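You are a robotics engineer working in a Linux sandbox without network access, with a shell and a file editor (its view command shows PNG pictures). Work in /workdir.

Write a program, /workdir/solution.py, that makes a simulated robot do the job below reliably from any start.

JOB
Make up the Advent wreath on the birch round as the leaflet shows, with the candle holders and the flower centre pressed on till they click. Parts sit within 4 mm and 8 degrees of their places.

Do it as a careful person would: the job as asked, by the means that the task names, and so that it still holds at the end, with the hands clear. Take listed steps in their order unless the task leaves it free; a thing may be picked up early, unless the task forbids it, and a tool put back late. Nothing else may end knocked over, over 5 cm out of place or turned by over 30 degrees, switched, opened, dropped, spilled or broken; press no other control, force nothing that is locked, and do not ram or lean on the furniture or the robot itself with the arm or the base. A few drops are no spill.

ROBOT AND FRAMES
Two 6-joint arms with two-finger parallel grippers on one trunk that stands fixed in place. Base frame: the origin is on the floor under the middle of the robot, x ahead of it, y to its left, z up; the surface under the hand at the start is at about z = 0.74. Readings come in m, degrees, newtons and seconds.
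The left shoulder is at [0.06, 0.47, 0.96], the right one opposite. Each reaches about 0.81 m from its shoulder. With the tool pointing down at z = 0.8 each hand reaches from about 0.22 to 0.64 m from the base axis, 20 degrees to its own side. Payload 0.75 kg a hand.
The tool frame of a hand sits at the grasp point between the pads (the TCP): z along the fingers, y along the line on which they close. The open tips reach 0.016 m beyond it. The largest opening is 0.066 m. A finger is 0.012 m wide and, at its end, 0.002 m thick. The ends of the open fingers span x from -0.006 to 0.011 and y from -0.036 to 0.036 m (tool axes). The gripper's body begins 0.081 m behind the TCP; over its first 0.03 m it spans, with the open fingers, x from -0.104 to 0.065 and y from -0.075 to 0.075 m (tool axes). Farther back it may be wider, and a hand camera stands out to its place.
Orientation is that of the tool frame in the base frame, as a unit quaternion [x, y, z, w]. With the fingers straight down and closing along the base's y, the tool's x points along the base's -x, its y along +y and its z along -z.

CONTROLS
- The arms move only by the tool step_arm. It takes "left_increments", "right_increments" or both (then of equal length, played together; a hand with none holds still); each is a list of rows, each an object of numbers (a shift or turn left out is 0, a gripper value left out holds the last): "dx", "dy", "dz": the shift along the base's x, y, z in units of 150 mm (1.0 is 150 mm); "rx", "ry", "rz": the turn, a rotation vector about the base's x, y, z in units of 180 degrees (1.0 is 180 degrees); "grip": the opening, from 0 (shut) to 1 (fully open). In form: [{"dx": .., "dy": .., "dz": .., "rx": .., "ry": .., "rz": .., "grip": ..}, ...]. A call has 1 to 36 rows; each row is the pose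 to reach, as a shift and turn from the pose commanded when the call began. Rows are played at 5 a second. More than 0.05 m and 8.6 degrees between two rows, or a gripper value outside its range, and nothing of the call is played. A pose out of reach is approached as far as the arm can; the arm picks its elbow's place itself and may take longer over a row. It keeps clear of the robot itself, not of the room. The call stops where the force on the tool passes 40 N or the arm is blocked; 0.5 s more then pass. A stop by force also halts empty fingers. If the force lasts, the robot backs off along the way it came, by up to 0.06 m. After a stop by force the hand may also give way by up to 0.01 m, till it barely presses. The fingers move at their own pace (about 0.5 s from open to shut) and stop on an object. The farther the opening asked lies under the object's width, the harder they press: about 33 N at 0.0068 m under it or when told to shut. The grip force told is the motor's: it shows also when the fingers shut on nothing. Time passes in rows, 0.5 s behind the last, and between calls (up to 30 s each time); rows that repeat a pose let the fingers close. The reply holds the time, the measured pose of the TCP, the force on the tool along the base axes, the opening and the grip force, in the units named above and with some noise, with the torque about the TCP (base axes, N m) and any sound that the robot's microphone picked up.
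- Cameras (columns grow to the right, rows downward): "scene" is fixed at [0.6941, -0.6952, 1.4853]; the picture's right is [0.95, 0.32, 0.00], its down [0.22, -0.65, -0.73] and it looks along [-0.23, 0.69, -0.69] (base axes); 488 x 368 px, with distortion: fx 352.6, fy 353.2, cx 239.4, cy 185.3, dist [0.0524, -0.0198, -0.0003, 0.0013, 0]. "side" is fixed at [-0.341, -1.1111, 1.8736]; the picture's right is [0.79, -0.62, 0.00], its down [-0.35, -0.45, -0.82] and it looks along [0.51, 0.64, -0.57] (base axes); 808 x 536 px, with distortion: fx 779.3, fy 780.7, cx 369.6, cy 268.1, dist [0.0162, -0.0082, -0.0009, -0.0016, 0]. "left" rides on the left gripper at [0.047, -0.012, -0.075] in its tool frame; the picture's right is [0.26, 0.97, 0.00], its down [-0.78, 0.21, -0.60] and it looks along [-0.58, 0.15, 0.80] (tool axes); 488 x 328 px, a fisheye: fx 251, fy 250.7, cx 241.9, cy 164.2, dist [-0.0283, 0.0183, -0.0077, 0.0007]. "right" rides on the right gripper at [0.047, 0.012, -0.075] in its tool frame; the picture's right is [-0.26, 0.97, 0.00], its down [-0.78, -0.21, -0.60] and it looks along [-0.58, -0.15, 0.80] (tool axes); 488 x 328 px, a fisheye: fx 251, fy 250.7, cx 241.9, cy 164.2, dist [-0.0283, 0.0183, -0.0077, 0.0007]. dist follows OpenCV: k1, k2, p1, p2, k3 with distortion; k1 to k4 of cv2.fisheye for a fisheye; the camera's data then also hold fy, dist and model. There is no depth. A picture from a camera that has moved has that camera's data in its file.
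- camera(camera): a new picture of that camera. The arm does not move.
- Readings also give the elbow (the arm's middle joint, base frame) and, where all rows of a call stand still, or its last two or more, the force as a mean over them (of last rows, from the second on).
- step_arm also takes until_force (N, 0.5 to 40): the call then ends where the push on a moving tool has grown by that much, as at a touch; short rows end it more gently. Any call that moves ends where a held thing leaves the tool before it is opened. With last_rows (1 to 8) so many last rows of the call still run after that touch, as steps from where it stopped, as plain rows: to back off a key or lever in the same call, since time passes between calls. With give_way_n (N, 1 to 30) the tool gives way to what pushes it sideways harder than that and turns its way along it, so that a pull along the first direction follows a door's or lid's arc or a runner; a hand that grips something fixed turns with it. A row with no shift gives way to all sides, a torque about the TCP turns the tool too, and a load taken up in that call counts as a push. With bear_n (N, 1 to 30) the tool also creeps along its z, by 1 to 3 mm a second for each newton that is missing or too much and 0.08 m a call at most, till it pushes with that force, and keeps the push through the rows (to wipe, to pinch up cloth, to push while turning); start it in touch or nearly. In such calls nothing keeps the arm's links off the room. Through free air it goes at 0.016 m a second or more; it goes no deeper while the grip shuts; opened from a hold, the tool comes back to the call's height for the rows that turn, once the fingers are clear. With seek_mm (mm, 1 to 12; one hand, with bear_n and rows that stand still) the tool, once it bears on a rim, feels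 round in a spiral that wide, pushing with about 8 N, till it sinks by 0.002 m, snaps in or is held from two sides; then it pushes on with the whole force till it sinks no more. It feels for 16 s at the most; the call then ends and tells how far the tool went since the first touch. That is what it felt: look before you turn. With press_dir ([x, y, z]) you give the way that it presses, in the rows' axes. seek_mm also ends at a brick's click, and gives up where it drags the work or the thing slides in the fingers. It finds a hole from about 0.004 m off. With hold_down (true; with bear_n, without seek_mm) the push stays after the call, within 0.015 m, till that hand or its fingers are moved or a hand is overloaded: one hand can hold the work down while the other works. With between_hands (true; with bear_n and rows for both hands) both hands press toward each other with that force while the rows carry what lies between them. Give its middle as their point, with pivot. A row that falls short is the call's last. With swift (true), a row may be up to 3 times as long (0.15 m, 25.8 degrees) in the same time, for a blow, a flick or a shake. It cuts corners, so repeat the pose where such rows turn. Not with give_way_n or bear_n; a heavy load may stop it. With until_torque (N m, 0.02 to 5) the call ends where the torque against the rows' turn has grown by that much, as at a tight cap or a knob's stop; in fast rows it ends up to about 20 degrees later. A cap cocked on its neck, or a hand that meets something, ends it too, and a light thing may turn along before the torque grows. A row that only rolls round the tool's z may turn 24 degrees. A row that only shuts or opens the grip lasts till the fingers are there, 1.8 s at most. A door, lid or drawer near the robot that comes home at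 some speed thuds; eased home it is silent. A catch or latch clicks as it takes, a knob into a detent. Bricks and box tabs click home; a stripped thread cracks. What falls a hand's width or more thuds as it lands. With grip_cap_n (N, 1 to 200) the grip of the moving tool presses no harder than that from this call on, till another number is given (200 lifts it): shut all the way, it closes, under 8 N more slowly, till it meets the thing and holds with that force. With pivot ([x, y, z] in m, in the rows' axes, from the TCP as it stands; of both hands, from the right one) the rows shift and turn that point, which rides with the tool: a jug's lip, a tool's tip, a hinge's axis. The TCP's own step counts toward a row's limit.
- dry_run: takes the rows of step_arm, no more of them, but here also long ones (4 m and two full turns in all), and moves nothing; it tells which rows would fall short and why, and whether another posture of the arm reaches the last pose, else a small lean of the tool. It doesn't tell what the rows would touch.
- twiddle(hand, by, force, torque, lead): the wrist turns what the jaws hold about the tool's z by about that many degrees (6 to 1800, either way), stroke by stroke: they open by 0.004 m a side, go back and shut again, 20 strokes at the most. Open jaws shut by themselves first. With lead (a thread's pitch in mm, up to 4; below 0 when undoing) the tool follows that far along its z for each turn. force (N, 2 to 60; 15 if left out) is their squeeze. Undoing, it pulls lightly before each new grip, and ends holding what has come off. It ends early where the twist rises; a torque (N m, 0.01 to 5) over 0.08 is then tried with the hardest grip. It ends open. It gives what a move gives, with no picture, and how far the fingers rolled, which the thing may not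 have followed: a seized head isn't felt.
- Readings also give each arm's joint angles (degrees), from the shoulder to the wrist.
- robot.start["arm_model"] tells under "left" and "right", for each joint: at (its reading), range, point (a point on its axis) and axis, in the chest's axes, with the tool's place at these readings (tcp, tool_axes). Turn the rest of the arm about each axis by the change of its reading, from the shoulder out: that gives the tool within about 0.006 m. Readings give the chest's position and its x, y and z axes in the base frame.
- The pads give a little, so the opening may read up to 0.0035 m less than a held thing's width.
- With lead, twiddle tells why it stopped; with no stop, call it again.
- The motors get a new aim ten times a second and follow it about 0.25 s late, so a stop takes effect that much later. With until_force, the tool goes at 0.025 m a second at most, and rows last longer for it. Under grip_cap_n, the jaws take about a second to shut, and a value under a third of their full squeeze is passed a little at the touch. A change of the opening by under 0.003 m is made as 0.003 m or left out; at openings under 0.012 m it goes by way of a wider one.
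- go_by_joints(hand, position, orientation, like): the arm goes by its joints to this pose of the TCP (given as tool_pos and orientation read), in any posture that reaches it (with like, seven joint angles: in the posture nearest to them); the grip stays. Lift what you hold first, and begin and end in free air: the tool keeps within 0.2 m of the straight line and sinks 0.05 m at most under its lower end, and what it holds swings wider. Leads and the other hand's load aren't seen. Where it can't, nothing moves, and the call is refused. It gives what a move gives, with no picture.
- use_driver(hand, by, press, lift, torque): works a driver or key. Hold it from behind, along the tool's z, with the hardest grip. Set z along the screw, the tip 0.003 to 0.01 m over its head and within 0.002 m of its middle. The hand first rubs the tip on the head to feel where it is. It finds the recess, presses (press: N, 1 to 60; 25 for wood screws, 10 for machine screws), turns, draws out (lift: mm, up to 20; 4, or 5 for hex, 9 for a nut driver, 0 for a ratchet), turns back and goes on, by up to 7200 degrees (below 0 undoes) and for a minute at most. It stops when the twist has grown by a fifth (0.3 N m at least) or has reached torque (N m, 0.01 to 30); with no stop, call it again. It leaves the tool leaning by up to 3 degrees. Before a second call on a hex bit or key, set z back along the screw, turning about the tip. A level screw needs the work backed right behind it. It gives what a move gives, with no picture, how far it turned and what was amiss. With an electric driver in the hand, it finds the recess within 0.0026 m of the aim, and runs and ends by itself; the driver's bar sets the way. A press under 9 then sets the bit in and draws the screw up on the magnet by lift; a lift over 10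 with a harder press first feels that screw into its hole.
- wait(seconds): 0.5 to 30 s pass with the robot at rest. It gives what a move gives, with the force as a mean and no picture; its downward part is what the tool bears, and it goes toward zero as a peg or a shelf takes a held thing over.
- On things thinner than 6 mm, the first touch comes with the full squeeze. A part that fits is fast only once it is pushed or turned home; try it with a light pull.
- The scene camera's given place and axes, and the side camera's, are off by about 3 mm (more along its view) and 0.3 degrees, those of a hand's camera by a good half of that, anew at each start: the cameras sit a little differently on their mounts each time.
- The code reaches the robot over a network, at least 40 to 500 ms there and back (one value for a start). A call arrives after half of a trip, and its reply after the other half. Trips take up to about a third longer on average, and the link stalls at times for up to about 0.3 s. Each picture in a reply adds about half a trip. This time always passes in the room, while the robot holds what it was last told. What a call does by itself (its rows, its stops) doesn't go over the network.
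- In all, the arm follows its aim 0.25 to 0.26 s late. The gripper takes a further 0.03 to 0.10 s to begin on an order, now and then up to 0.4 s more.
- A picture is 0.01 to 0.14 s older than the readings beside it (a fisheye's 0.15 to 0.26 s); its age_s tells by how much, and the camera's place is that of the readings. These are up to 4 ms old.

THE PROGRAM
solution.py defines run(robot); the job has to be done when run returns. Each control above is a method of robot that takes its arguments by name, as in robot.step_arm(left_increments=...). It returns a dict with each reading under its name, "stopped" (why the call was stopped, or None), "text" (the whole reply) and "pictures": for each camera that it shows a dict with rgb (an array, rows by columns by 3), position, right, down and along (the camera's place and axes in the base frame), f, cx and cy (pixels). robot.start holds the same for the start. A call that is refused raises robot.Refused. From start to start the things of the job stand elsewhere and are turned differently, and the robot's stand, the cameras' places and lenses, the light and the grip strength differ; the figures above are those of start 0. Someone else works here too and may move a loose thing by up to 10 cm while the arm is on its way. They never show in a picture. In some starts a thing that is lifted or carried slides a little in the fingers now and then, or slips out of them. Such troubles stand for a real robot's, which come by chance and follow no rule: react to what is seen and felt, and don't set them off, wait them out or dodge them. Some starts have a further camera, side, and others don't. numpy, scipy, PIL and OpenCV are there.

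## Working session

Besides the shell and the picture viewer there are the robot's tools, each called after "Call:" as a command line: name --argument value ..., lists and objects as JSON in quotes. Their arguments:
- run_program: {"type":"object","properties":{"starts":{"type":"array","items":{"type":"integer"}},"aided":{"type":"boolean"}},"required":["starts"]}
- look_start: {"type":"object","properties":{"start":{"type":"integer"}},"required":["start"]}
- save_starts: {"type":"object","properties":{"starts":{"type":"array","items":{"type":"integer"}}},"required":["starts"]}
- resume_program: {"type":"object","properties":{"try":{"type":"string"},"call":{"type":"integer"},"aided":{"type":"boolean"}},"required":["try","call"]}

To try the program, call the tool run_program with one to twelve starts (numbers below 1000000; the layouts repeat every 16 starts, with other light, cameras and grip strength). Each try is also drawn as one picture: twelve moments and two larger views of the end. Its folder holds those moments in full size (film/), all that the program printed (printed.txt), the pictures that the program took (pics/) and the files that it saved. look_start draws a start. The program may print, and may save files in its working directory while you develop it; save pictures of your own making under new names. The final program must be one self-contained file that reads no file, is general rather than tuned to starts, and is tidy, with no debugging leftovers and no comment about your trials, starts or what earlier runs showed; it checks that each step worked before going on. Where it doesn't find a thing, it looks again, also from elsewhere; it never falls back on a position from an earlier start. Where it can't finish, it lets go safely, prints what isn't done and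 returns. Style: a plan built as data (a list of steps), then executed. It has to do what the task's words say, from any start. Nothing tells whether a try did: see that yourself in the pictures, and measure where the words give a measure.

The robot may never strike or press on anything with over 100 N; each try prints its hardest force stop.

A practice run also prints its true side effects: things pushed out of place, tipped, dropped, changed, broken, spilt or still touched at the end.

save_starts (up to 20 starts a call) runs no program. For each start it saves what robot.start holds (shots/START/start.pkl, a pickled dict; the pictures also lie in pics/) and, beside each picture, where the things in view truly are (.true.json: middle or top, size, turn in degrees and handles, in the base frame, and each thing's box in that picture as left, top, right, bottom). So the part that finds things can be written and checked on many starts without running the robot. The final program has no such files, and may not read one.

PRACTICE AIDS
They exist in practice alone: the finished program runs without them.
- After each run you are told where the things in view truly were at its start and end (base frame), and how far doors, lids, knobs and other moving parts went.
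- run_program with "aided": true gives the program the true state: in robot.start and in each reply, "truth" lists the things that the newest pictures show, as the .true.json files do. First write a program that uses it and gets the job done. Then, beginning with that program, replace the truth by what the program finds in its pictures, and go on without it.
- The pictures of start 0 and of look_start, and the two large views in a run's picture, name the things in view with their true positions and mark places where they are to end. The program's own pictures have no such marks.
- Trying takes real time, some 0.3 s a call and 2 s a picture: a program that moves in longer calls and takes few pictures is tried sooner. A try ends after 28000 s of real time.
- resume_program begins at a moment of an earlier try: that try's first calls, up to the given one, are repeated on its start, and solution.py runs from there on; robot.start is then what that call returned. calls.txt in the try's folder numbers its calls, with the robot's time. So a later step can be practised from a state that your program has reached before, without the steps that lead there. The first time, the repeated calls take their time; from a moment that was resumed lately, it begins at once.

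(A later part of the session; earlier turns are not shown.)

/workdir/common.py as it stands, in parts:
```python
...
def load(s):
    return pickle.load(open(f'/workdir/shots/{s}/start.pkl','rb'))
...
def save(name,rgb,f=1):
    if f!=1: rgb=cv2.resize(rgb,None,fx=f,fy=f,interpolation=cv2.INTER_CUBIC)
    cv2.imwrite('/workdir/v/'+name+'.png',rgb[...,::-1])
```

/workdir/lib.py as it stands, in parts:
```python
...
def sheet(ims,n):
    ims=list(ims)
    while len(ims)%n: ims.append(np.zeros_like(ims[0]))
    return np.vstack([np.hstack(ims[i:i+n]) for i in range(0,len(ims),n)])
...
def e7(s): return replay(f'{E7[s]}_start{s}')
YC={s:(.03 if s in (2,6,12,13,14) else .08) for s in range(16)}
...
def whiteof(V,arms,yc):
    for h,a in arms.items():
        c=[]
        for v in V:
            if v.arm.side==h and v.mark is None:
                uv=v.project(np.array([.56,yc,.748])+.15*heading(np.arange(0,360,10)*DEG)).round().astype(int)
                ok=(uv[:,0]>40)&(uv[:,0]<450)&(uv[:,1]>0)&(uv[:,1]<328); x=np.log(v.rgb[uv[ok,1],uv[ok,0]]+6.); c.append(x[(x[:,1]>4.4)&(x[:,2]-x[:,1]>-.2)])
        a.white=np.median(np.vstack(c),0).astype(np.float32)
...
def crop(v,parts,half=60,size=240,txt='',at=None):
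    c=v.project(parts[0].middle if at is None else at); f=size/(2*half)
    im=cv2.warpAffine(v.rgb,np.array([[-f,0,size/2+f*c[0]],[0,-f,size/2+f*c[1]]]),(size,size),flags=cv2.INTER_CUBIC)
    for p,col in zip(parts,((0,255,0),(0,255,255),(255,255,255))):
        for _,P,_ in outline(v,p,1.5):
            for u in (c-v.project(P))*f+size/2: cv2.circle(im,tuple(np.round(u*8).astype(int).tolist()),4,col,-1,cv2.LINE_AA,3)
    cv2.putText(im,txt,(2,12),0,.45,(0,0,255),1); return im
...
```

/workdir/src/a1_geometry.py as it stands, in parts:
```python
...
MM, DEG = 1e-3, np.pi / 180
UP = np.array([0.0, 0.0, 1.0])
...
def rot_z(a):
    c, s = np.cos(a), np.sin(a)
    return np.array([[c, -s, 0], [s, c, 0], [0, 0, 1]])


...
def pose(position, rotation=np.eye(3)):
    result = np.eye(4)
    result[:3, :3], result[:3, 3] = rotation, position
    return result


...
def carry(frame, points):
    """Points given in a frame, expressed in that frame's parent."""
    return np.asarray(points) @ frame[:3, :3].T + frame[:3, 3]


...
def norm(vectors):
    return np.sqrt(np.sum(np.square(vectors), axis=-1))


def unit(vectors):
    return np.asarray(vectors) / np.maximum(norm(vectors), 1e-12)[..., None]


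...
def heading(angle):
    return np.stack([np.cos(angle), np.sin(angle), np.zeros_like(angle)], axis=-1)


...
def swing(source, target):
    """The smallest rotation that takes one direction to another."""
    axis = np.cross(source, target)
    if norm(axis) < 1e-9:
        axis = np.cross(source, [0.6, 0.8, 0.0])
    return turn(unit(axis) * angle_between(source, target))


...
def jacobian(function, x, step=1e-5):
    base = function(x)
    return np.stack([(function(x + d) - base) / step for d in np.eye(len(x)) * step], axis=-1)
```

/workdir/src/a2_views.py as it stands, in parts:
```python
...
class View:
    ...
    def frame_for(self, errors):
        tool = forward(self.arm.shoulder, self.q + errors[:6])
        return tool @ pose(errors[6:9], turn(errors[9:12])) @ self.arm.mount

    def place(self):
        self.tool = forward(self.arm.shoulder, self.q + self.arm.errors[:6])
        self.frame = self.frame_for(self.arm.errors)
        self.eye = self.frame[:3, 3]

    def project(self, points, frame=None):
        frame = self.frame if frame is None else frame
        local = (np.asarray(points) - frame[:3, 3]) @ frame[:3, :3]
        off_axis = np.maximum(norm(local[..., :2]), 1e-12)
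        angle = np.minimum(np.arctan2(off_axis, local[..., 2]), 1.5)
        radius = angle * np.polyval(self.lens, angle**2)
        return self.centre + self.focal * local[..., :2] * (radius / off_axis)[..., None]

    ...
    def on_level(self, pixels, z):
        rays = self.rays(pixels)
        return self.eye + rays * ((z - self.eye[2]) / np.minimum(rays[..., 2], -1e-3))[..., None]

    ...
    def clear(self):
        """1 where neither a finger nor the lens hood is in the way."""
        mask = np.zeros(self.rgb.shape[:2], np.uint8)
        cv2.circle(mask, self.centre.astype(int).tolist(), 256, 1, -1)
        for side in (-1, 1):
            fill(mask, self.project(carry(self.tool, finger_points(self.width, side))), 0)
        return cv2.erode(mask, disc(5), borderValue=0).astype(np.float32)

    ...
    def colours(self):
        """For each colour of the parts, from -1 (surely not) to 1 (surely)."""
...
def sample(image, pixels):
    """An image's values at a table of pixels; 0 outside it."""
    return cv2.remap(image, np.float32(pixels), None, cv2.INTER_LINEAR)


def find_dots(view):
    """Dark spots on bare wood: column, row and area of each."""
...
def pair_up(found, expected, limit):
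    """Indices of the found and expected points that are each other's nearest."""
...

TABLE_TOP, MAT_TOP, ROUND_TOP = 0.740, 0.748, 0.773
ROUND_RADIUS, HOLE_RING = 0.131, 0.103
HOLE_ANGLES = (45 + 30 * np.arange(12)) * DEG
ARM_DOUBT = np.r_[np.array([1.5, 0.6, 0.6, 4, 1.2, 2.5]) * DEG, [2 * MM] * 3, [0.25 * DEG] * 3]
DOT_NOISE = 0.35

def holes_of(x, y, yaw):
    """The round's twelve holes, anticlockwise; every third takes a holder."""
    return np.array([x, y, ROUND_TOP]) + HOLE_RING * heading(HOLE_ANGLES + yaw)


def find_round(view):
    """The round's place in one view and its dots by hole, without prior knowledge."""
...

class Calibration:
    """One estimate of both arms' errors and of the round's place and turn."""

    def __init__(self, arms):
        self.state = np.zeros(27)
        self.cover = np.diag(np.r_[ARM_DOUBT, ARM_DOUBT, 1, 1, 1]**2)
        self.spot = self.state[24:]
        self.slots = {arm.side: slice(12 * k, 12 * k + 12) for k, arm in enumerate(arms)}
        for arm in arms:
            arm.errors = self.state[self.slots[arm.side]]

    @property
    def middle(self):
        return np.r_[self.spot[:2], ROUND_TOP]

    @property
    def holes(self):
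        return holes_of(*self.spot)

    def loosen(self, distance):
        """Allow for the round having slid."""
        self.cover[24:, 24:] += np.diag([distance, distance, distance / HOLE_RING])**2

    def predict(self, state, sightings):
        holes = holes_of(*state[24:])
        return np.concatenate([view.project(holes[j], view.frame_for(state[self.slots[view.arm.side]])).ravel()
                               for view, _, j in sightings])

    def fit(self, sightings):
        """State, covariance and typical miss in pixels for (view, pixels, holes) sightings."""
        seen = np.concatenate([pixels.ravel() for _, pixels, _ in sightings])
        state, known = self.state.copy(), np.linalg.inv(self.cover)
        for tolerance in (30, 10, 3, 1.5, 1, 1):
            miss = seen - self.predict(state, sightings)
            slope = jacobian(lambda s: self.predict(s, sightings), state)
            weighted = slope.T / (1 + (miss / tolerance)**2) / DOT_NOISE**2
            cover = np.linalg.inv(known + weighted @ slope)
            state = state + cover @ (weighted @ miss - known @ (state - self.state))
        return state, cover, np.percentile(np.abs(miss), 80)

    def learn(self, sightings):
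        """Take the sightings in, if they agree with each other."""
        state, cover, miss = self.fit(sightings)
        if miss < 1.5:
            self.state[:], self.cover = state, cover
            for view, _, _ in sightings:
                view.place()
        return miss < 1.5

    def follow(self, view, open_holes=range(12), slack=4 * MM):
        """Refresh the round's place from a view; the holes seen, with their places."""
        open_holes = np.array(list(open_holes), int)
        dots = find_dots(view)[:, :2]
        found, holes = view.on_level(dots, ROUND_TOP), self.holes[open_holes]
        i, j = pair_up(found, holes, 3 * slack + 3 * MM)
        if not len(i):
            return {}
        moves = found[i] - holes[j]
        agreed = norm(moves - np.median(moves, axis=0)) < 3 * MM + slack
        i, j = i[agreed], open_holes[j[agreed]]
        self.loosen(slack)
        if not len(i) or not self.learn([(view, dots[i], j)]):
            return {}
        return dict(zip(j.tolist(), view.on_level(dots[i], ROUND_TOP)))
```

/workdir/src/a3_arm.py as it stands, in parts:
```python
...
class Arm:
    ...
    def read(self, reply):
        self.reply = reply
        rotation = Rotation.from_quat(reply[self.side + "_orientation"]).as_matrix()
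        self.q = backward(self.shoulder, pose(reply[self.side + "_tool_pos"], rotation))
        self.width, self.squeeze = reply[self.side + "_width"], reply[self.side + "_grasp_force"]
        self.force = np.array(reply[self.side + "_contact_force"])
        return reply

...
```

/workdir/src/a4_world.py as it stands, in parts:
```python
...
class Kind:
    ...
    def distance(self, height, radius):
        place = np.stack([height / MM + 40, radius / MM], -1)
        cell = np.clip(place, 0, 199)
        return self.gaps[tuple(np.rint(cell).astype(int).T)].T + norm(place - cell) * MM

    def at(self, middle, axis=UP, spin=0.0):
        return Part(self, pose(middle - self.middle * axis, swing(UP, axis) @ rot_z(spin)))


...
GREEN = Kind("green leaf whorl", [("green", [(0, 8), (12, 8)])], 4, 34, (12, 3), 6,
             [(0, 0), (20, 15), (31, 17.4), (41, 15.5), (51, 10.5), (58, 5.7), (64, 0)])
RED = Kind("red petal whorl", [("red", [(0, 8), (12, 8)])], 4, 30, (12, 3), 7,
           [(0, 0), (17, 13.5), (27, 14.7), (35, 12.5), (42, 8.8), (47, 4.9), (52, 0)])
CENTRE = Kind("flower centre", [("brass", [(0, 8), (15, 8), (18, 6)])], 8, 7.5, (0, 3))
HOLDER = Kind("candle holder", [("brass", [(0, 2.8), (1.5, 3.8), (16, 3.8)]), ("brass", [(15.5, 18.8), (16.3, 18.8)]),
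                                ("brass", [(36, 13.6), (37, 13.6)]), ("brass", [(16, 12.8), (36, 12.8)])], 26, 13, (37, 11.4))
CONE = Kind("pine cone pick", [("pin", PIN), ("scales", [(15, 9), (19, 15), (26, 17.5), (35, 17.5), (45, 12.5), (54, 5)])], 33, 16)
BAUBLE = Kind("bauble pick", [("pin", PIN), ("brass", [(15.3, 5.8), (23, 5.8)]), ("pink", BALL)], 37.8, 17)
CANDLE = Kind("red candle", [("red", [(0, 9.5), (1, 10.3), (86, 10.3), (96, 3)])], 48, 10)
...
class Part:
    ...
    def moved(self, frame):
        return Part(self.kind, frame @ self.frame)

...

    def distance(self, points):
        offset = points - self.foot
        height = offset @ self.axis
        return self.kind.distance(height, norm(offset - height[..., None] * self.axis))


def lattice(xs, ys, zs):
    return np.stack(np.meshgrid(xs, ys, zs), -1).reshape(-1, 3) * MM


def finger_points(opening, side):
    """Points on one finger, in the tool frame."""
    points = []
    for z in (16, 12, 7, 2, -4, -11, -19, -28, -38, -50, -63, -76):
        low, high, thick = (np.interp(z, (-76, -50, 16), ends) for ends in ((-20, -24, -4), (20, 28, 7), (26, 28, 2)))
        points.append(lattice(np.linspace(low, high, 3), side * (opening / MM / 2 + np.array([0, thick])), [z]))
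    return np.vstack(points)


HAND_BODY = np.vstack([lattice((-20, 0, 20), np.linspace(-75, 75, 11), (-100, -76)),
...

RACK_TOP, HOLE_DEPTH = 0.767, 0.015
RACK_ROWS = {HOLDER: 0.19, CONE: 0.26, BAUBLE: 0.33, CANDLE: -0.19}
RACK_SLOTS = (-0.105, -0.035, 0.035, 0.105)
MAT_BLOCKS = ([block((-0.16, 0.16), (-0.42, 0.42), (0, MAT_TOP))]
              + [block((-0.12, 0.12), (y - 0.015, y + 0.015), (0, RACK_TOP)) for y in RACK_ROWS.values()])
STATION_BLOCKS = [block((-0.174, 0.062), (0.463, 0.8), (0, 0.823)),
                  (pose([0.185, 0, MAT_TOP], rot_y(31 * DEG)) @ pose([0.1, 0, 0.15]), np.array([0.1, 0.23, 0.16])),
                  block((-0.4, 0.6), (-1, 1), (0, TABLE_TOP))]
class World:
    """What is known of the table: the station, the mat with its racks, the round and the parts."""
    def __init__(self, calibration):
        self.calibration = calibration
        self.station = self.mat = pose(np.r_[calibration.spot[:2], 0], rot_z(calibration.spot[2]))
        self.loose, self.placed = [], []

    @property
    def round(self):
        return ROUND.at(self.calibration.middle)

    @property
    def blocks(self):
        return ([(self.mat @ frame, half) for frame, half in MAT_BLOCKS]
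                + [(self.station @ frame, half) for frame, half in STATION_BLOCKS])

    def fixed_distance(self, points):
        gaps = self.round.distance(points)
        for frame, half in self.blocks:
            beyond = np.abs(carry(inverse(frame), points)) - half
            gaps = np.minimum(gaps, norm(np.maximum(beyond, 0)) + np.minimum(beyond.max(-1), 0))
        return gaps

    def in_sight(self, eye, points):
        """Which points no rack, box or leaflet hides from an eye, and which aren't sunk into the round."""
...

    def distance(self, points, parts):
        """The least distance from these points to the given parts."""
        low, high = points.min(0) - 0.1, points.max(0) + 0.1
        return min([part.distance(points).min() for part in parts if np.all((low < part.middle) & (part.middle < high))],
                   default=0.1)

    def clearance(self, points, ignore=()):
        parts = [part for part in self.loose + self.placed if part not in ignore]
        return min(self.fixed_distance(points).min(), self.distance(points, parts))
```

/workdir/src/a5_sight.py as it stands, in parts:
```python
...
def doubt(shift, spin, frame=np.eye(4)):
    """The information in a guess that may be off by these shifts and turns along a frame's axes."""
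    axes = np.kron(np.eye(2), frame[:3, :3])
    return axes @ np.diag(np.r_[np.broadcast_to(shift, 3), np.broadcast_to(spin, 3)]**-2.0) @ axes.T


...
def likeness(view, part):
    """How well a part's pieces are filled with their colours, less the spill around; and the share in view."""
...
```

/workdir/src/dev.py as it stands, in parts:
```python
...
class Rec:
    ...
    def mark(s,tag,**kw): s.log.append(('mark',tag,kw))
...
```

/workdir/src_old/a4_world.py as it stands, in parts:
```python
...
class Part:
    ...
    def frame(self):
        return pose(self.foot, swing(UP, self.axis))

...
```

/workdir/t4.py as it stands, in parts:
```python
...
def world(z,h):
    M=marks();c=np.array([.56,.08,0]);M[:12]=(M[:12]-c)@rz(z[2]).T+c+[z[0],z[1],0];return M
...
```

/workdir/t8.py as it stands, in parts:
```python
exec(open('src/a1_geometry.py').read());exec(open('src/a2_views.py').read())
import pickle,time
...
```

View /workdir/v/right.png

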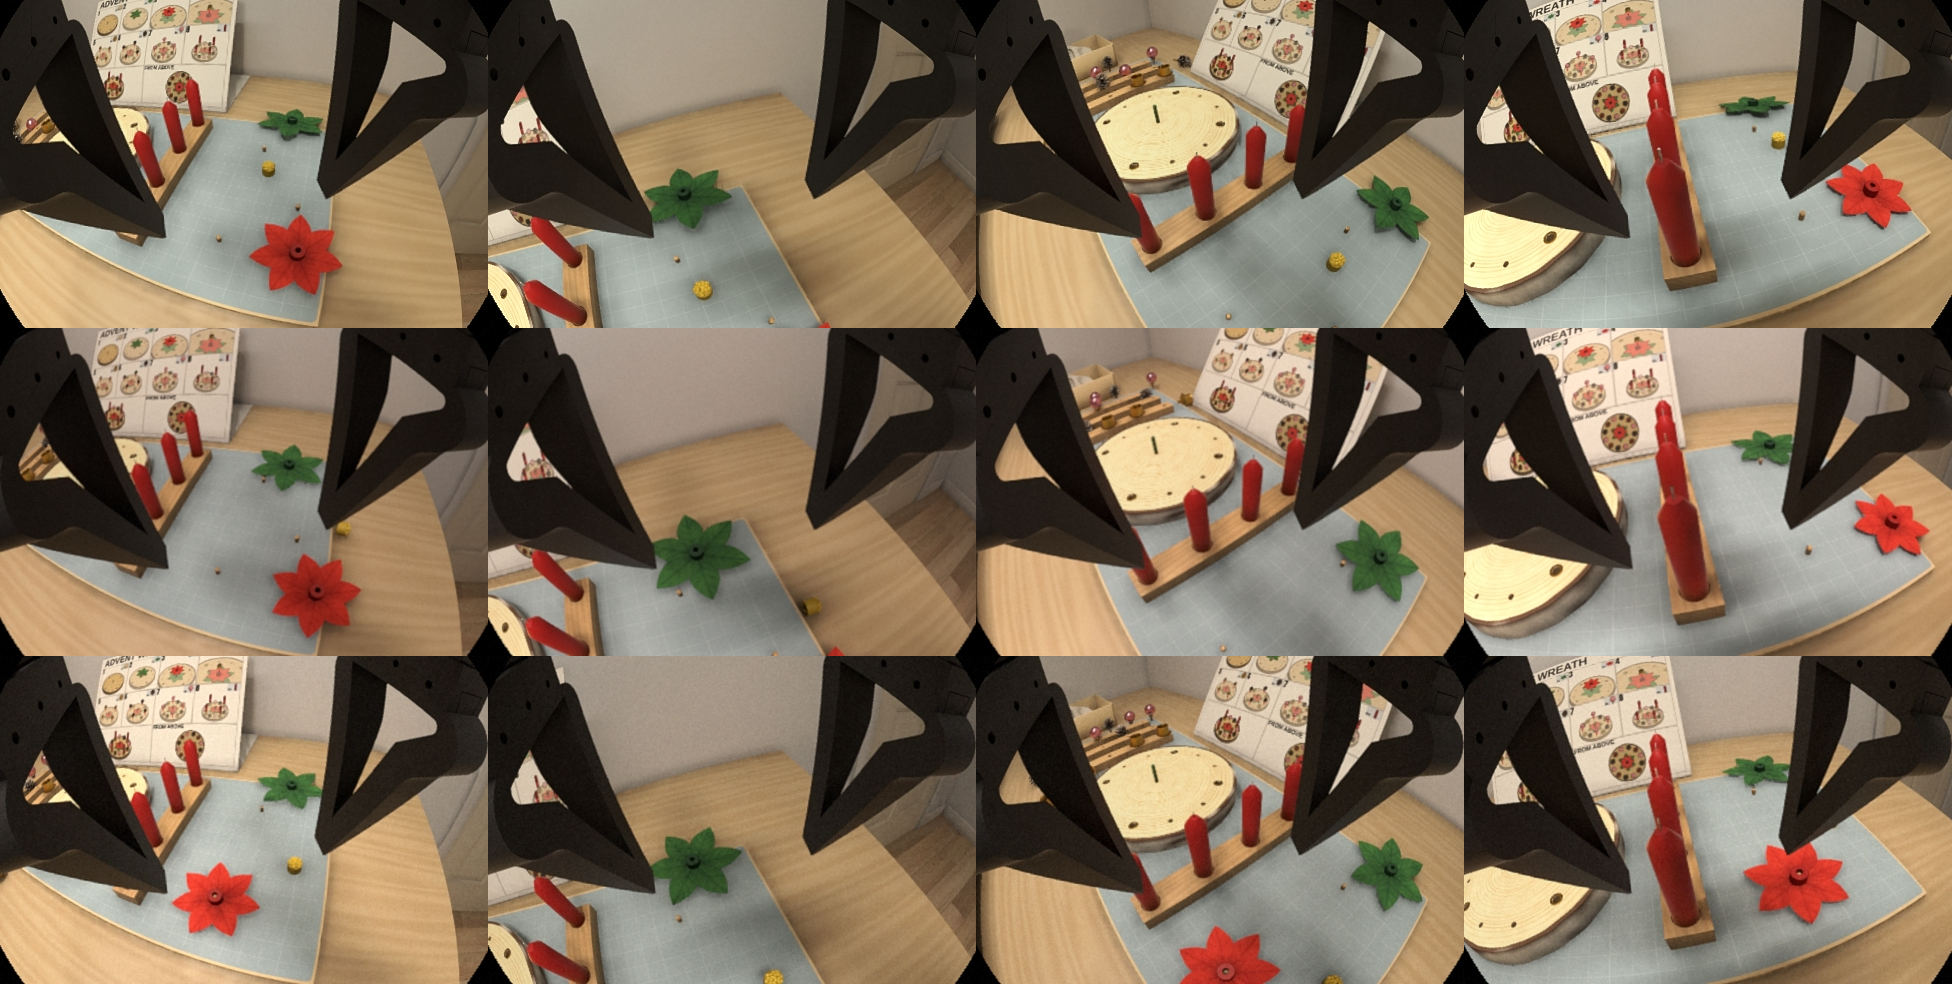

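```bash
cd /workdir && python - <<'E'
import re
p='src/a2_views.py'; s=open(p).read()
s=s.replace('''TABLE_TOP, MAT_TOP, ROUND_TOP = 0.740, 0.748, 0.773
''','''TABLE_TOP, MAT_TOP, RACK_TOP, ROUND_TOP = 0.740, 0.748, 0.767, 0.773
RACK_ROWS = (0.19, 0.26, 0.33, -0.19)
RACK_HOLES = np.array([(x, y, RACK_TOP) for y in RACK_ROWS for x in (-0.105, -0.035, 0.035, 0.105)])
''')
s=s.replace('''def holes_of(x, y, yaw):''','''def flat_frame(x, y, yaw):
    return pose([x, y, 0], rot_z(yaw))


def holes_of(x, y, yaw):''')
a=s.index('class Calibration:'); 
s=s[:a]+'''class Calibration:
    """One estimate of both arms' errors and of the place and turn of the round and of the mat."""

    def __init__(self, arms):
        self.state = np.zeros(30)
        self.cover = np.diag(np.r_[ARM_DOUBT, ARM_DOUBT, np.ones(6)]**2)
        self.spot, self.mat = self.state[24:27], self.state[27:]
        self.slots = {arm.side: slice(12 * k, 12 * k + 12) for k, arm in enumerate(arms)}
        for arm in arms:
            arm.errors = self.state[self.slots[arm.side]]

    @property
    def middle(self):
        return np.r_[self.spot[:2], ROUND_TOP]

    def holes(self, state=None):
        """The twelve holes of the round, then those of the racks."""
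        state = self.state if state is None else state
        return np.vstack([holes_of(*state[24:27]), carry(flat_frame(*state[27:]), RACK_HOLES)])

    def predict(self, state, sightings):
        holes = self.holes(state)
        return np.concatenate([view.project(holes[j], view.frame_for(state[self.slots[view.arm.side]])).ravel()
                               for view, _, j in sightings])

    def learn(self, sightings):
        """Take (view, pixels, holes) sightings in, if they agree with each other."""
        sightings = [sighting for sighting in sightings if len(sighting[2])]
        if not sightings:
            return False
        seen = np.concatenate([pixels.ravel() for _, pixels, _ in sightings])
        state, known = self.state.copy(), np.linalg.inv(self.cover)
        for tolerance in (30, 10, 3, 1.5, 1, 1):
            miss = seen - self.predict(state, sightings)
            slope = jacobian(lambda s: self.predict(s, sightings), state)
            weighted = slope.T / (1 + (miss / tolerance)**2) / DOT_NOISE**2
            cover = np.linalg.inv(known + weighted @ slope)
            state = state + cover @ (weighted @ miss - known @ (state - self.state))
        self.miss = np.percentile(np.abs(miss), 70)
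        if self.miss < 1.5:
            self.state[:], self.cover = state, cover
        return self.miss < 1.5

    def sighting(self, view, holes, slack):
        """The dots of a view that lie about where these holes are expected."""
        holes = np.array(list(holes), int)
        dots, expected = find_dots(view)[:, :2], self.holes()[holes]
        found = view.on_level(dots, expected[0, 2])
        i, j = pair_up(found, expected, 3 * slack + 3 * MM)
        if len(i):
            moves = found[i] - expected[j]
            agreed = norm(moves - np.median(moves, axis=0)) < 3 * MM + slack
            i, j = i[agreed], j[agreed]
        return view, dots[i], holes[j]

    def follow(self, view, holes, slack):
        """Refresh the place of the round, which may have slid; tells the holes seen."""
        sighting = self.sighting(view, holes, slack)
        self.cover[24:27, 24:27] += np.diag([slack, slack, slack / HOLE_RING / 2])**2
        return sighting[2].tolist() if self.learn([sighting]) else []
'''
open(p,'w').write(s)
p='src/a4_world.py'; s=open(p).read()
s=s.replace('''RACK_TOP, HOLE_DEPTH = 0.767, 0.015
RACK_ROWS = {HOLDER: 0.19, CONE: 0.26, BAUBLE: 0.33, CANDLE: -0.19}
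RACK_SLOTS = (-0.105, -0.035, 0.035, 0.105)
''','''HOLE_DEPTH = 0.015
''').replace('RACK_ROWS.values()','RACK_ROWS')
s=s.replace('''        self.station = self.mat = pose(np.r_[calibration.spot[:2], 0], rot_z(calibration.spot[2]))
        self.loose, self.placed = [], []
''','''        self.loose, self.placed = [], []

    @property
    def mat(self):
        return flat_frame(*self.calibration.mat)
''')
s=s.replace('''        return ([(self.mat @ frame, half) for frame, half in MAT_BLOCKS]
                + [(self.station @ frame, half) for frame, half in STATION_BLOCKS])
''','''        mat = self.mat
        return [(mat @ frame, half) for frame, half in MAT_BLOCKS + STATION_BLOCKS]
''')
open(p,'w').write(s)
E
cat >> lib.py <<'E'
def e7real(s):
    """e7 views, calibrated as the real program would"""
    L,arms,V,C=e7(s); cal=Calibration([arms['left'],arms['right']]); S=[];spots=[]
    for v in V:
        v.place()
        if v.mark is None:
            f=find_round(v)
            if f is not None: S.append((v,f[1],f[2])); spots.append(f[0])
    cal.spot[:]=np.median(spots,0); cal.learn(S); cal.mat[:]=cal.spot; m0=cal.miss
    for v in V: v.place()
    S=[cal.sighting(v,range(12,24),.003) for v in V if v.mark is None or v.mark[0]=='survey']
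    before=cal.state.copy(); cal.learn(S)
    for v in V: v.place()
    whiteof(V,arms,YC[s]); W=World(cal); W.G=W.mat@pose([-.56,-YC[s],0]); W.info=(m0,cal.miss,sum(len(x[2]) for x in S),(cal.mat-cal.spot)/[MM,MM,DEG],(cal.spot-before[24:27])/[MM,MM,DEG])
    return W,V
E
cat > t39.py <<'E'
from lib import *
for s in range(16):
    W,V=e7real(s); print(s,'%.2f %.2f %d'%W.info[:3],*W.info[3:])
    pickle.dump((W.calibration.state,{v.arm.side:v.arm.white for v in V}),open(f'/tmp/real{s}.pkl','wb'))
E
python t39.py
```

```text
0 0.19 0.21 55 [0.08 0.2  0.05] [ 0.3   0.07 -0.12]
1 0.21 0.16 57 [0.03 0.2  0.07] [ 0.05  0.3  -0.12]
2 0.24 0.26 44 [-0.16  0.24  0.03] [ 0.84 -0.99 -0.03]
3 0.27 0.26 67 [0.33 0.37 0.12] [-0.4   0.25  0.17]
4 0.25 0.28 64 [ 0.23 -0.03  0.08] [ 0.73 -0.46 -0.09]
5 0.29 0.36 56 [-0.39  0.58  0.12] [-0.11 -0.32  0.38]
6 0.19 0.26 49 [0.17 0.12 0.1 ] [ 0.11 -0.17 -0.02]
7 0.20 0.23 74 [0.2  0.12 0.09] [ 0.48 -0.23 -0.19]
8 0.25 0.34 62 [0.13 0.15 0.13] [ 0.58 -0.52 -0.03]
9 0.19 0.26 52 [-0.01  0.23  0.07] [ 0.39 -0.11 -0.1 ]
10 0.21 0.28 44 [0.2  0.49 0.11] [ 0.54  0.07 -0.23]
11 0.20 0.18 52 [0.21 0.25 0.1 ] [ 0.35 -0.22 -0.04]
12 0.21 0.28 61 [ 0.21 -0.09  0.09] [ 0.43 -0.07 -0.2 ]
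13 0.27 0.20 71 [-0.22  0.42  0.03] [0.18 0.4  0.08]
14 0.23 0.26 74 [-0.06  0.35  0.03] [ 0.42 -0.07 -0.27]
15 0.22 0.16 63 [-0.02  0.3  -0.  ] [ 0.06 -0.21 -0.07]
```

```bash
cd /workdir && python - <<'E'
p='src/a4_world.py'; s=open(p).read()
s=s.replace('''    def distance(self, points, parts):
        """The least distance from these points to the given parts."""
        low, high = points.min(0) - 0.1, points.max(0) + 0.1
        return min([part.distance(points).min() for part in parts if np.all((low < part.middle) & (part.middle < high))],
                   default=0.1)

    def clearance(self, points, ignore=()):
        parts = [part for part in self.loose + self.placed if part not in ignore]
        return min(self.fixed_distance(points).min(), self.distance(points, parts))
''','''    def distance(self, points):
        """How far each point is from everything known."""
        gaps, flat = self.fixed_distance(points), points.reshape(-1, 3)
        low, high = flat.min(0) - 0.1, flat.max(0) + 0.1
        for part in self.parts:
            if np.all((low < part.middle) & (part.middle < high)):
                gaps = np.minimum(gaps, part.distance(points))
        return gaps

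    def clearance(self, points):
        return self.distance(points).min()

    def socket(self, part):
        """The mouth of the hole that a part stands in, if any."""
        holes = self.calibration.holes()
        miss = holes - HOLE_DEPTH * UP - part.foot
        near = (norm(miss[:, :2]) < 5 * MM) & (np.abs(miss[:, 2]) < 7 * MM) & (part.tilt < 12 * DEG)
        return holes[near][0] if near.any() else None
''')
s=s.replace('''    @property
    def mat(self):''','''    @property
    def parts(self):
        return self.loose + [part.moved(flat_frame(*self.calibration.spot)) for part in self.placed]

    @property
    def mat(self):''')
s=s.replace('''        return self.gaps[tuple(np.rint(cell).astype(int).T)].T + norm(place - cell) * MM''','''        return self.gaps[tuple(np.rint(cell).astype(int).T)].T + norm(place - cell) * MM''')
open(p,'w').write(s)
E
cat > src/a6_search.py <<'E'


# ------------------------------------------------------------------ search

def fibonacci(count):
    height = 1 - (2 * np.arange(count) + 1) / count
    return np.sqrt(1 - height**2)[:, None] * heading(np.arange(count) * np.pi * (3 - 5**0.5)) + height[:, None] * UP


AXES = np.vstack([UP, fibonacci(900)])
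AXIS_FRAMES = np.array([swing(UP, axis) for axis in AXES])
REST_TILTS = {CENTRE: (90,), CANDLE: (90,), HOLDER: (45, 104)}


def colour_spots(world, kind, views):
    """Places where the views agree on a kind's colour, the likeliest first."""
    grid = carry(world.mat, lattice(range(-312, 250, 6), range(-540, 660, 6), range(745, 826, 8)))
    height = world.fixed_distance(grid)
    grid = grid[(height > min(kind.middle, kind.core) - 7 * MM) & (height < kind.middle + 5 * MM)]
    votes, voters = np.zeros((2, len(grid)))
    for view in views:
        pixels, far = view.project(grid), norm(grid - view.eye)
        weight = world.in_sight(view.eye, grid) * np.minimum(0.3 / far, 1)**3
        for size, share in ((0.55, 0.7), (1.0, 0.3)):
            half = (size * kind.core * view.focal[0] / far + 0.5)[:, None]
            low, high = (np.rint(pixels + 0.5 + side * half).astype(int) for side in (-1, 1))
            area = np.prod(high - low, 1)
            (x0, y0), (x1, y1) = (np.clip(corner, 0, view.clear.shape[::-1]).T for corner in (low, high))
            for tally, image in ((votes, view.colours[kind.colour] * view.clear), (voters, view.clear)):
                sums = cv2.integral(image)
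                tally += share * weight * (sums[y1, x1] - sums[y0, x1] - sums[y1, x0] + sums[y0, x0]) / area
    scores = votes / (voters + 0.7)
    while scores.max() > -0.1:
        spot = grid[np.argmax(scores)]
        scores[norm(grid - spot) < max(1.4 * kind.core, 0.018)] = -1
        yield spot


def unrest(world, kind, middle, frames):
    """For each turn of a part about its middle: how many mm it is sunk in, hovering or free to topple."""
    points = middle + (kind.hull - kind.middle * UP) @ frames.transpose(0, 2, 1)
    axes, gaps = frames[:, :, 2], world.distance(points)
    falling = unit(axes * axes[:, 2:] - UP)
    body = kind.hull[:, 2] > kind.middle / 2
    topple = world.distance(points[:, body] + 4 * MM * falling[:, None]).min(1) + 1.5 * MM
    propped = gaps[:, kind.hull[:, 2] < 1 * MM].min(1) * (axes[:, 2] > np.cos(70 * DEG))
    faults = [-gaps.min(1) - 2.5 * MM, np.maximum(gaps.min(1), propped) - 2.5 * MM, topple * (np.abs(axes[:, 2]) < np.cos(12 * DEG))]
    return np.sum(np.clip(faults, 0, 12 * MM), 0) / MM


def pin_signs(world, view, kind, middle):
    """For each of the AXES, how much a view speaks for a pick's pin (and cap) lying along it."""
    points = middle + (np.linspace(1.5, 20 if kind is BAUBLE else 13, 9)[:, None] * MM - kind.middle) * AXES[:, None]
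    rays = unit(points - view.eye)
    passing = np.sum((middle - points) * rays, -1)
    hidden = (passing < 0) & (norm(middle - points - passing[..., None] * rays) < kind.core + 2 * MM)
    flank = unit(np.cross(AXES[:, None], rays)) * 5.5 * MM
    pixels = view.project(points)
    left, centre, right = (sample(view.colours["pin"], view.project(points + side * flank)) for side in (-1, 0, 1))
    signs = np.clip((centre - np.maximum(left, right)) * 1.5, -0.3, 1.3) - 0.3
    if kind is BAUBLE:
        signs[:, -3:] = sample(view.colours["brass"], pixels[:, -3:])
    return np.mean(signs * sample(view.clear, pixels) * ~hidden * world.in_sight(view.eye, points), 1)


def match(world, part, views):
    """How much like the part the views look where it should be; near views count more."""
    scores, shares = np.array([likeness(view, part) for view in views]).T
    weights = shares * [world.in_sight(view.eye, part.points + 3 * MM * UP).mean()**2 / norm(view.eye - part.middle)**2 for view in views]
    return scores @ weights / (weights.sum() + 1.5)


def showing(world, views, point, count):
    """The nearest views that show a point."""
    shown = [view for view in views if sample(view.clear, view.project(point)[None, None]) > 0.5 and world.in_sight(view.eye, point + 6 * MM * UP)]
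    return sorted(shown, key=lambda view: norm(view.eye - point))[:count]


def recognise(world, kind, middle, views):
    """The resting pose of a part near a point that explains the views best, and how well."""
    loose, level = doubt(12 * MM, 0.3), doubt(12 * MM, (0.03, 0.03, 0.3))
    if kind.leaves:
        seeds = [kind.at(middle, UP, spin) for spin in np.arange(4) * np.pi / 2 / kind.leaves]
        parts = [fit(world, seed, views, doubt(20 * MM, (0.1, 0.1, 0.5)), (14, 10, 10, 6, 4, 3, 2, 2)) for seed in seeds]
    elif kind in REST_TILTS:
        axes = [np.sin(tilt * DEG) * heading(k * np.pi / 4) + np.cos(tilt * DEG) * UP for tilt in REST_TILTS[kind] for k in range(8)]
        parts = [fit(world, kind.at(middle, axis), views[:3], loose, (10, 6, 4)) for axis in axes + [-UP]]
        parts = sorted(parts, key=lambda part: -match(world, part, views[:3]))[:3]
        parts = [fit(world, part, views, loose, (6, 4, 2, 2)) for part in parts] + [fit(world, kind.at(middle), views, level)]
    else:
        parts = [fit(world, kind.at(middle), views, level)]
        part = parts[0]
        for _ in range(2):
            signs = sum(pin_signs(world, view, kind, part.middle) * min(0.2 / norm(view.eye - part.middle), 1) for view in views)
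            support = signs - 0.08 * unrest(world, kind, part.middle, AXIS_FRAMES)
            part = fit(world, kind.at(part.middle, AXES[np.argmax(support)]), views, doubt(5 * MM, 0.07), (6, 3, 2))
        parts.append(part)

    def merit(part):
        faults = 0 if world.socket(part) is not None else unrest(world, kind, part.middle, part.frame[None, :3, :3])[0]
        bonus = 0.25 * signs[np.argmax(AXES @ part.axis)] if kind in (CONE, BAUBLE) else 0
        return match(world, part, views) - 0.02 * faults + bonus

    merits = [merit(part) for part in parts]
    return parts[np.argmax(merits)], max(merits)
E
git init -q 2>/dev/null; mv src/a6_moves.py src/a7_moves.py
cat >> lib.py <<'E'
def real(s):
    L,arms,V,C=e7(s); st,wh=pickle.load(open(f'/tmp/real{s}.pkl','rb')); cal=Calibration([arms['left'],arms['right']]); cal.state[:]=st
    for h in arms: arms[h].white=wh[h]
    for v in V: v.place()
    W=World(cal); W.G=W.mat@pose([-.56,-YC[s],0]); W.T=[e for n,k,e in L if n=='mark' and k=='truth'][0]['T']
    return W,V
E
cat > t40.py <<'E'
from lib import *
import sys,time
for s in map(int,sys.argv[1:]):
    W,V=real(s); S=[v for v in V if v.mark is None or v.mark[0]=='survey']; t0=time.time()
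    for kind,n in ((CANDLE,4),(GREEN,1),(RED,1),(BAUBLE,4),(CONE,4),(HOLDER,4),(CENTRE,1)):
        out=[]
        for k,sp in enumerate(colour_spots(W,kind,S)):
            if k>=n+6: break
            if W.loose and min(p.distance(sp[None])[0] for p in W.loose)<.004: out.append('-'); continue
            vs=showing(W,S,sp,4)
            if not vs: out.append('x'); continue
            p,m=recognise(W,kind,sp,vs)
            T=[t for t in W.T if t['name']==kind.name]; t=min(T,key=lambda t:norm(carry(W.G,t['centre'])-p.middle)) if T else None
            d=norm(carry(W.G,t['centre'])[:2]-p.middle[:2])/MM if t else 99
            out.append('%.2f t%d'%(m,p.tilt/DEG)+('/%d d%.0f'%(t['tilt'],d) if d<25 else ' @%.2f,%.2f'%tuple(p.middle[:2])))
            if m>.2: W.loose.append(p)
        print(s,kind.name[:6],' | '.join(out))
    print(time.time()-t0)
E
python t40.py 0 4
```

```text
0 red ca 0.63 t1/0 d1 | 0.61 t1/0 d0 | 0.49 t0/0 d1 | - | - | 0.53 t0/0 d0 | - | - | 0.12 t104 @0.50,-0.29 | -
0 green  0.72 t10/10 d0 | x | x | x | x | x | x
0 red pe 0.68 t0/0 d3 | - | x | x | x | x | x
0 bauble 0.80 t0/0 d0 | 1.13 t40/41 d7 | 0.83 t0/0 d1 | 0.83 t0/0 d1 | - | 1.06 t40/41 d7 | 0.74 t0/0 d1 | 1.03 t40/41 d7 | 0.73 t0/0 d1 | -
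0 pine c 0.57 t164/0 d3 | 0.62 t55/0 d5 | 0.54 t167/0 d3 | 0.86 t120/99 d4 | - | - | 0.57 t164/0 d2 | -0.11 t66 @0.75,0.19 | - | 0.11 t20 @0.77,-0.00
0 candle 0.67 t0/0 d0 | 0.54 t1 @0.59,0.27 | 0.50 t0 @0.66,0.27 | 0.64 t0/0 d0 | - | 0.54 t1 @0.59,0.27 | - | - | - | 0.49 t0 @0.66,0.27
0 flower - | - | - | - | 0.48 t0 @0.60,-0.24 | - | 0.18 t110 @0.59,0.27
34.184319734573364
4 red ca 0.37 t96 @0.49,-0.21 | - | - | - | 0.44 t109 @0.47,-0.20 | - | - | 0.59 t1/0 d0 | 0.59 t1/0 d1 | 0.47 t0/0 d1
4 green  0.80 t1/0 d0 | 0.09 t19 @0.63,-0.34 | x | x | x | x | x
4 red pe - | - | - | x | x | x | x
4 bauble 1.06 t48/49 d9 | 0.73 t0/0 d0 | 0.76 t1/0 d1 | 0.78 t1/0 d1 | 0.71 t0/0 d1 | 0.99 t48/49 d9 | 0.69 t2/0 d0 | 0.96 t45/49 d9 | 0.72 t0/0 d0 | -
4 pine c 0.96 t39/38 d7 | 0.75 t172/0 d1 | 0.56 t0/0 d4 | 0.75 t7/0 d1 | 0.82 t147/0 d2 | 0.99 t28/38 d6 | - | - | - | -0.11 t60 @0.75,0.19
4 candle 0.66 t1/0 d0 | 0.53 t1 @0.67,0.27 | 0.54 t47 @0.55,0.24 | 0.57 t1/0 d0 | - | 0.35 t160 @0.55,0.24 | - | 0.39 t47 @0.55,0.24 | - | -
4 flower - | - | - | - | - | - | -
35.384939432144165
```

```bash
cd /workdir && python - <<'E'
p='src/a6_search.py'; s=open(p).read()
s=s.replace("AXES = np.vstack([UP, fibonacci(900)])","AXES = np.vstack([UP, fibonacci(900)[:730]])")
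s=s.replace('''        faults = 0 if world.socket(part) is not None else unrest(world, kind, part.middle, part.frame[None, :3, :3])[0]
''','''        faults = -5 if world.socket(part) is not None else unrest(world, kind, part.middle, part.frame[None, :3, :3])[0]
''')
s+='''

def take_stock(world, views, wanted):
    """Add parts to the world's loose ones, up to the wanted number of each kind."""
    for kind, count in wanted.items():
        for spot, _ in zip(colour_spots(world, kind, views), range(40)):
            if sum(part.kind is kind for part in world.loose) >= count:
                break
            near = showing(world, views, spot, 4)
            if len(near) > 1 and not world.taken(spot, 5 * MM):
                part, merit = recognise(world, kind, spot, near)
                if merit > 0.3 and not world.taken(part.middle, 2 * MM):
                    world.loose.append(part)
'''
open(p,'w').write(s)
p='src/a4_world.py'; s=open(p).read()
s=s.replace('''    def socket(self, part):''','''    def taken(self, point, margin):
        return any(part.distance(point[None])[0] < margin for part in self.parts)

    def socket(self, part):''')
open(p,'w').write(s)
E
cat > t40.py <<'E'
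from lib import *
import sys,time
cv2.setNumThreads(1)
for s in map(int,sys.argv[1:]):
    W,V=real(s); S=[v for v in V if v.mark is None or v.mark[0]=='survey']; t0=time.time()
    take_stock(W,S,{GREEN:1,RED:1,CANDLE:4,BAUBLE:4,CONE:4,HOLDER:4,CENTRE:1}); out={}
    for p in W.loose:
        T=[t for t in W.T if t['name']==p.kind.name]; t=min(T,key=lambda t:norm(carry(W.G,t['centre'])-p.middle)) if T else None
        d=norm(carry(W.G,t['centre'])[:2]-p.middle[:2])/MM if t else 99
        out.setdefault(p.kind.name.replace(' ','')[3:8],[]).append('%d'%(p.tilt/DEG)+('/%d'%t['tilt'] if d<15 else '@%.2f,%.2f'%tuple(p.middle[:2])))
    print(s,len(W.loose),' | '.join(k+' '+' '.join(v) for k,v in out.items()),'%.0fs'%(time.time()-t0))
    pickle.dump([(p.kind.name,p.frame) for p in W.loose],open(f'/tmp/stock{s}.pkl','wb'))
E
export OMP_NUM_THREADS=1; (python t40.py 0 1 2 3 4 5 6 7 > /tmp/o1 & python t40.py 8 9 10 11 12 13 14 15 > /tmp/o2; wait); cat /tmp/o1 /tmp/o2
```

```text
0 19 enlea 10/10 | petal 0/0 | candl 1/0 1/0 0/0 0/0 | blepi 0/0 40/41 0/0 0/0 | econe 127/0 0/0 9/0 120/99 | dleho 0/0 1@0.59,0.27 0@0.66,0.27 0/0 | werce 0@0.60,-0.24 26s
1 18 enlea 0/0 | petal 0/0 | candl 0/0 0/0 111@0.47,-0.20 105@0.47,-0.20 | blepi 0/0 0/0 0/0 0/0 | econe 0/0 123/77 125/0 35@0.77,0.16 | dleho 0/0 0@0.60,0.27 0@0.70,0.26 47/49 29s
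2 18 enlea 0/0 | petal 0/0 | candl 0/0 0/0 0/0 0/0 | blepi 40/42 3/0 0/0 4/0 | econe 0/0 0/0 89/77 8/0 | dleho 0@0.59,0.22 0/0 2@0.66,0.22 4/0 26s
3 19 enlea 0/0 | petal 0/0 | candl 111@0.47,-0.20 0/0 1/0 0/0 | blepi 0/0 0/0 0/0 0/0 | econe 7/0 42/43 0/0 124/120 | dleho 10/0 2@0.60,0.28 1@0.67,0.28 46/48 | werce 84@0.55,-0.29 24s
4 18 enlea 1/0 | petal 0/0 | candl 116@0.47,-0.20 1/0 1/0 0/0 | blepi 48/49 0/0 1/0 1/0 | econe 39/38 0/0 0/0 7/0 | dleho 1/0 1@0.67,0.27 47@0.55,0.24 1/0 27s
5 19 enlea 0/0 | petal 0/0 | candl 1/0 105@0.46,-0.21 0/0 106@0.47,-0.20 | blepi 0/0 0/0 65/67 0/0 | econe 0/0 71/39 9/0 99/99 | dleho 1@0.59,0.27 1/0 1@0.66,0.27 0/0 | werce 0@0.55,-0.26 24s
6 19 enlea 11/12 | petal 0/0 | candl 0/0 1/0 0/0 1/0 | blepi 0/0 0/0 0/0 0/0 | econe 0/0 0/0 0/0 6/0 | dleho 0@0.59,0.22 46/49 0@0.66,0.22 1/0 | werce 66@0.65,-0.40 24s
7 19 enlea 0/0 | petal 0/0 | candl 0/0 0/0 0/0 0/0 | blepi 0/0 0/0 1/0 1/0 | econe 40/40 11/0 11/0 43/42 | dleho 1@0.60,0.27 2/0 87@0.73,0.28 0/0 | werce 105@0.57,-0.36 25s
8 18 enlea 0/0 | petal 0/0 | candl 0/0 0/0 0/0 0/0 | blepi 0/0 39/41 0/0 0/0 | econe 7/0 0/0 120/0 1/0 | dleho 2@0.60,0.26 139/0 1@0.67,0.26 96/48 28s
9 19 enlea 1/0 | petal 0/0 | candl 110@0.47,-0.20 1/0 1/0 0/0 | blepi 0/0 2/0 0/0 0/0 | econe 3/0 0/0 1/0 47/39 | dleho 140/0 1@0.67,0.27 1@0.60,0.27 1/0 | werce 0@0.60,-0.31 26s
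10 19 enlea 1/0 | petal 0/0 | candl 0/0 0/0 109@0.46,-0.20 0/0 | blepi 0/0 0/0 1/0 0/0 | econe 125/99 0/0 0/0 112/120 | dleho 0@0.60,0.27 0@0.67,0.27 0/0 1/0 | werce 0@0.72,-0.17 25s
11 18 enlea 0/0 | petal 0/0 | candl 107@0.47,-0.20 0/0 0/0 0/0 | blepi 0/0 1/0 0/0 8/0 | econe 4/0 0/0 52/0 | dleho 1@0.60,0.27 4/0 0@0.67,0.27 0/0 | werce 168@0.54,-0.33 27s
12 19 enlea 0/0 | petal 0/0 | candl 0/0 0/0 0/0 1/0 | blepi 34/41 1/0 0/0 0/0 | econe 0/0 2/0 4/0 41/0 | dleho 1@0.59,0.23 0@0.66,0.23 1/0 46/49 | werce 107@0.57,-0.40 26s
13 19 enlea 1/0 | petal 1/0 | candl 0/0 0/0 0/0 0/0 | blepi 0/0 0/0 2/0 0/0 | econe 9/0 0/0 0/0 0/0 | dleho 1@0.60,0.22 143/0 0@0.67,0.22 45/48 | werce 0@0.56,-0.39 25s
14 19 enlea 0/0 | petal 0/0 | candl 0/0 0/0 0/0 0/0 | blepi 0/0 0/0 0/0 1/0 | econe 2/0 0/0 10/0 0/0 | dleho 1@0.60,0.22 1@0.67,0.22 2/0 1/0 | werce 0@0.71,-0.23 25s
15 17 enlea 0/0 | petal 1/0 | candl 1/0 2/0 0/0 0/0 | blepi 0/0 0/0 0/0 0/0 | econe 86/39 65/0 48/0 1/0 | dleho 141/0 45/49 48@0.62,0.32 33s
```

```bash
cd /workdir && cat > t41.py <<'E'
from lib import *
ims=[]
for s in (0,1,2,3,4,7,8,12,15,11):
    W,V=real(s); S=[v for v in V if v.arm.side=='right' and (v.mark is None or v.mark[0] in('survey','close'))]
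    for sp in colour_spots(W,CENTRE,S):
        if sp[1]<YC[s]-.15: break
    else: print(s,'none'); continue
    vs=showing(W,S,sp,4); p,m=recognise(W,CENTRE,sp,vs); print(s,sp,round(m,2),p.foot/MM,p.tilt/DEG,[round(norm(v.eye-sp),2) for v in vs])
    for v in vs[:2]: ims+=[crop(v,[],20,200,str(s),at=p.middle),crop(v,[p],20,200)]
save('centre',sheet(ims,8))
E
python t41.py
```

```text
0 [ 0.6  -0.24  0.75] 0.53 [ 598.64 -241.78  746.11] 0.879646661898401 [np.float64(0.26), np.float64(0.26), np.float64(0.28), np.float64(0.32)]
1 [ 0.53 -0.32  0.75] 0.67 [ 524.81 -313.39  763.44] 176.67799326782574 [np.float64(0.14), np.float64(0.23), np.float64(0.3), np.float64(0.42)]
2 [ 0.7  -0.19  0.75] 0.5 [ 701.26 -192.22  742.86] 0.4834022791941534 [np.float64(0.22), np.float64(0.28), np.float64(0.29), np.float64(0.3)]
3 [ 0.55 -0.29  0.75] 0.61 [ 544.96 -290.69  765.17] 178.11150645852248 [np.float64(0.16), np.float64(0.23), np.float64(0.25), np.float64(0.31)]
4 [ 0.56 -0.18  0.75] 0.49 [ 559.29 -178.53  747.15] 0.6304422967040695 [np.float64(0.21), np.float64(0.22), np.float64(0.27), np.float64(0.28)]
7 [ 0.57 -0.36  0.74] 0.72 [ 568.73 -348.12  748.97] 97.11429485329013 [np.float64(0.19), np.float64(0.2), np.float64(0.24), np.float64(0.28)]
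8 [ 0.51 -0.31  0.75] 0.68 [ 508.86 -306.25  746.56] 1.4898306743449998 [np.float64(0.14), np.float64(0.21), np.float64(0.29), np.float64(0.3)]
12 [ 0.57 -0.4   0.74] 0.73 [ 570.4  -394.23  748.64] 100.95733022618047 [np.float64(0.18), np.float64(0.19), np.float64(0.29), np.float64(0.29)]
15 [ 0.58 -0.14  0.75] 0.34 [ 591.09 -138.82  760.88] 127.90573936579219 [np.float64(0.23), np.float64(0.28), np.float64(0.29), np.float64(0.29)]
11 [ 0.54 -0.33  0.75] 0.59 [ 535.87 -329.44  746.68] 0.7046852867734062 [np.float64(0.15), np.float64(0.26), np.float64(0.31), np.float64(0.43)]
```

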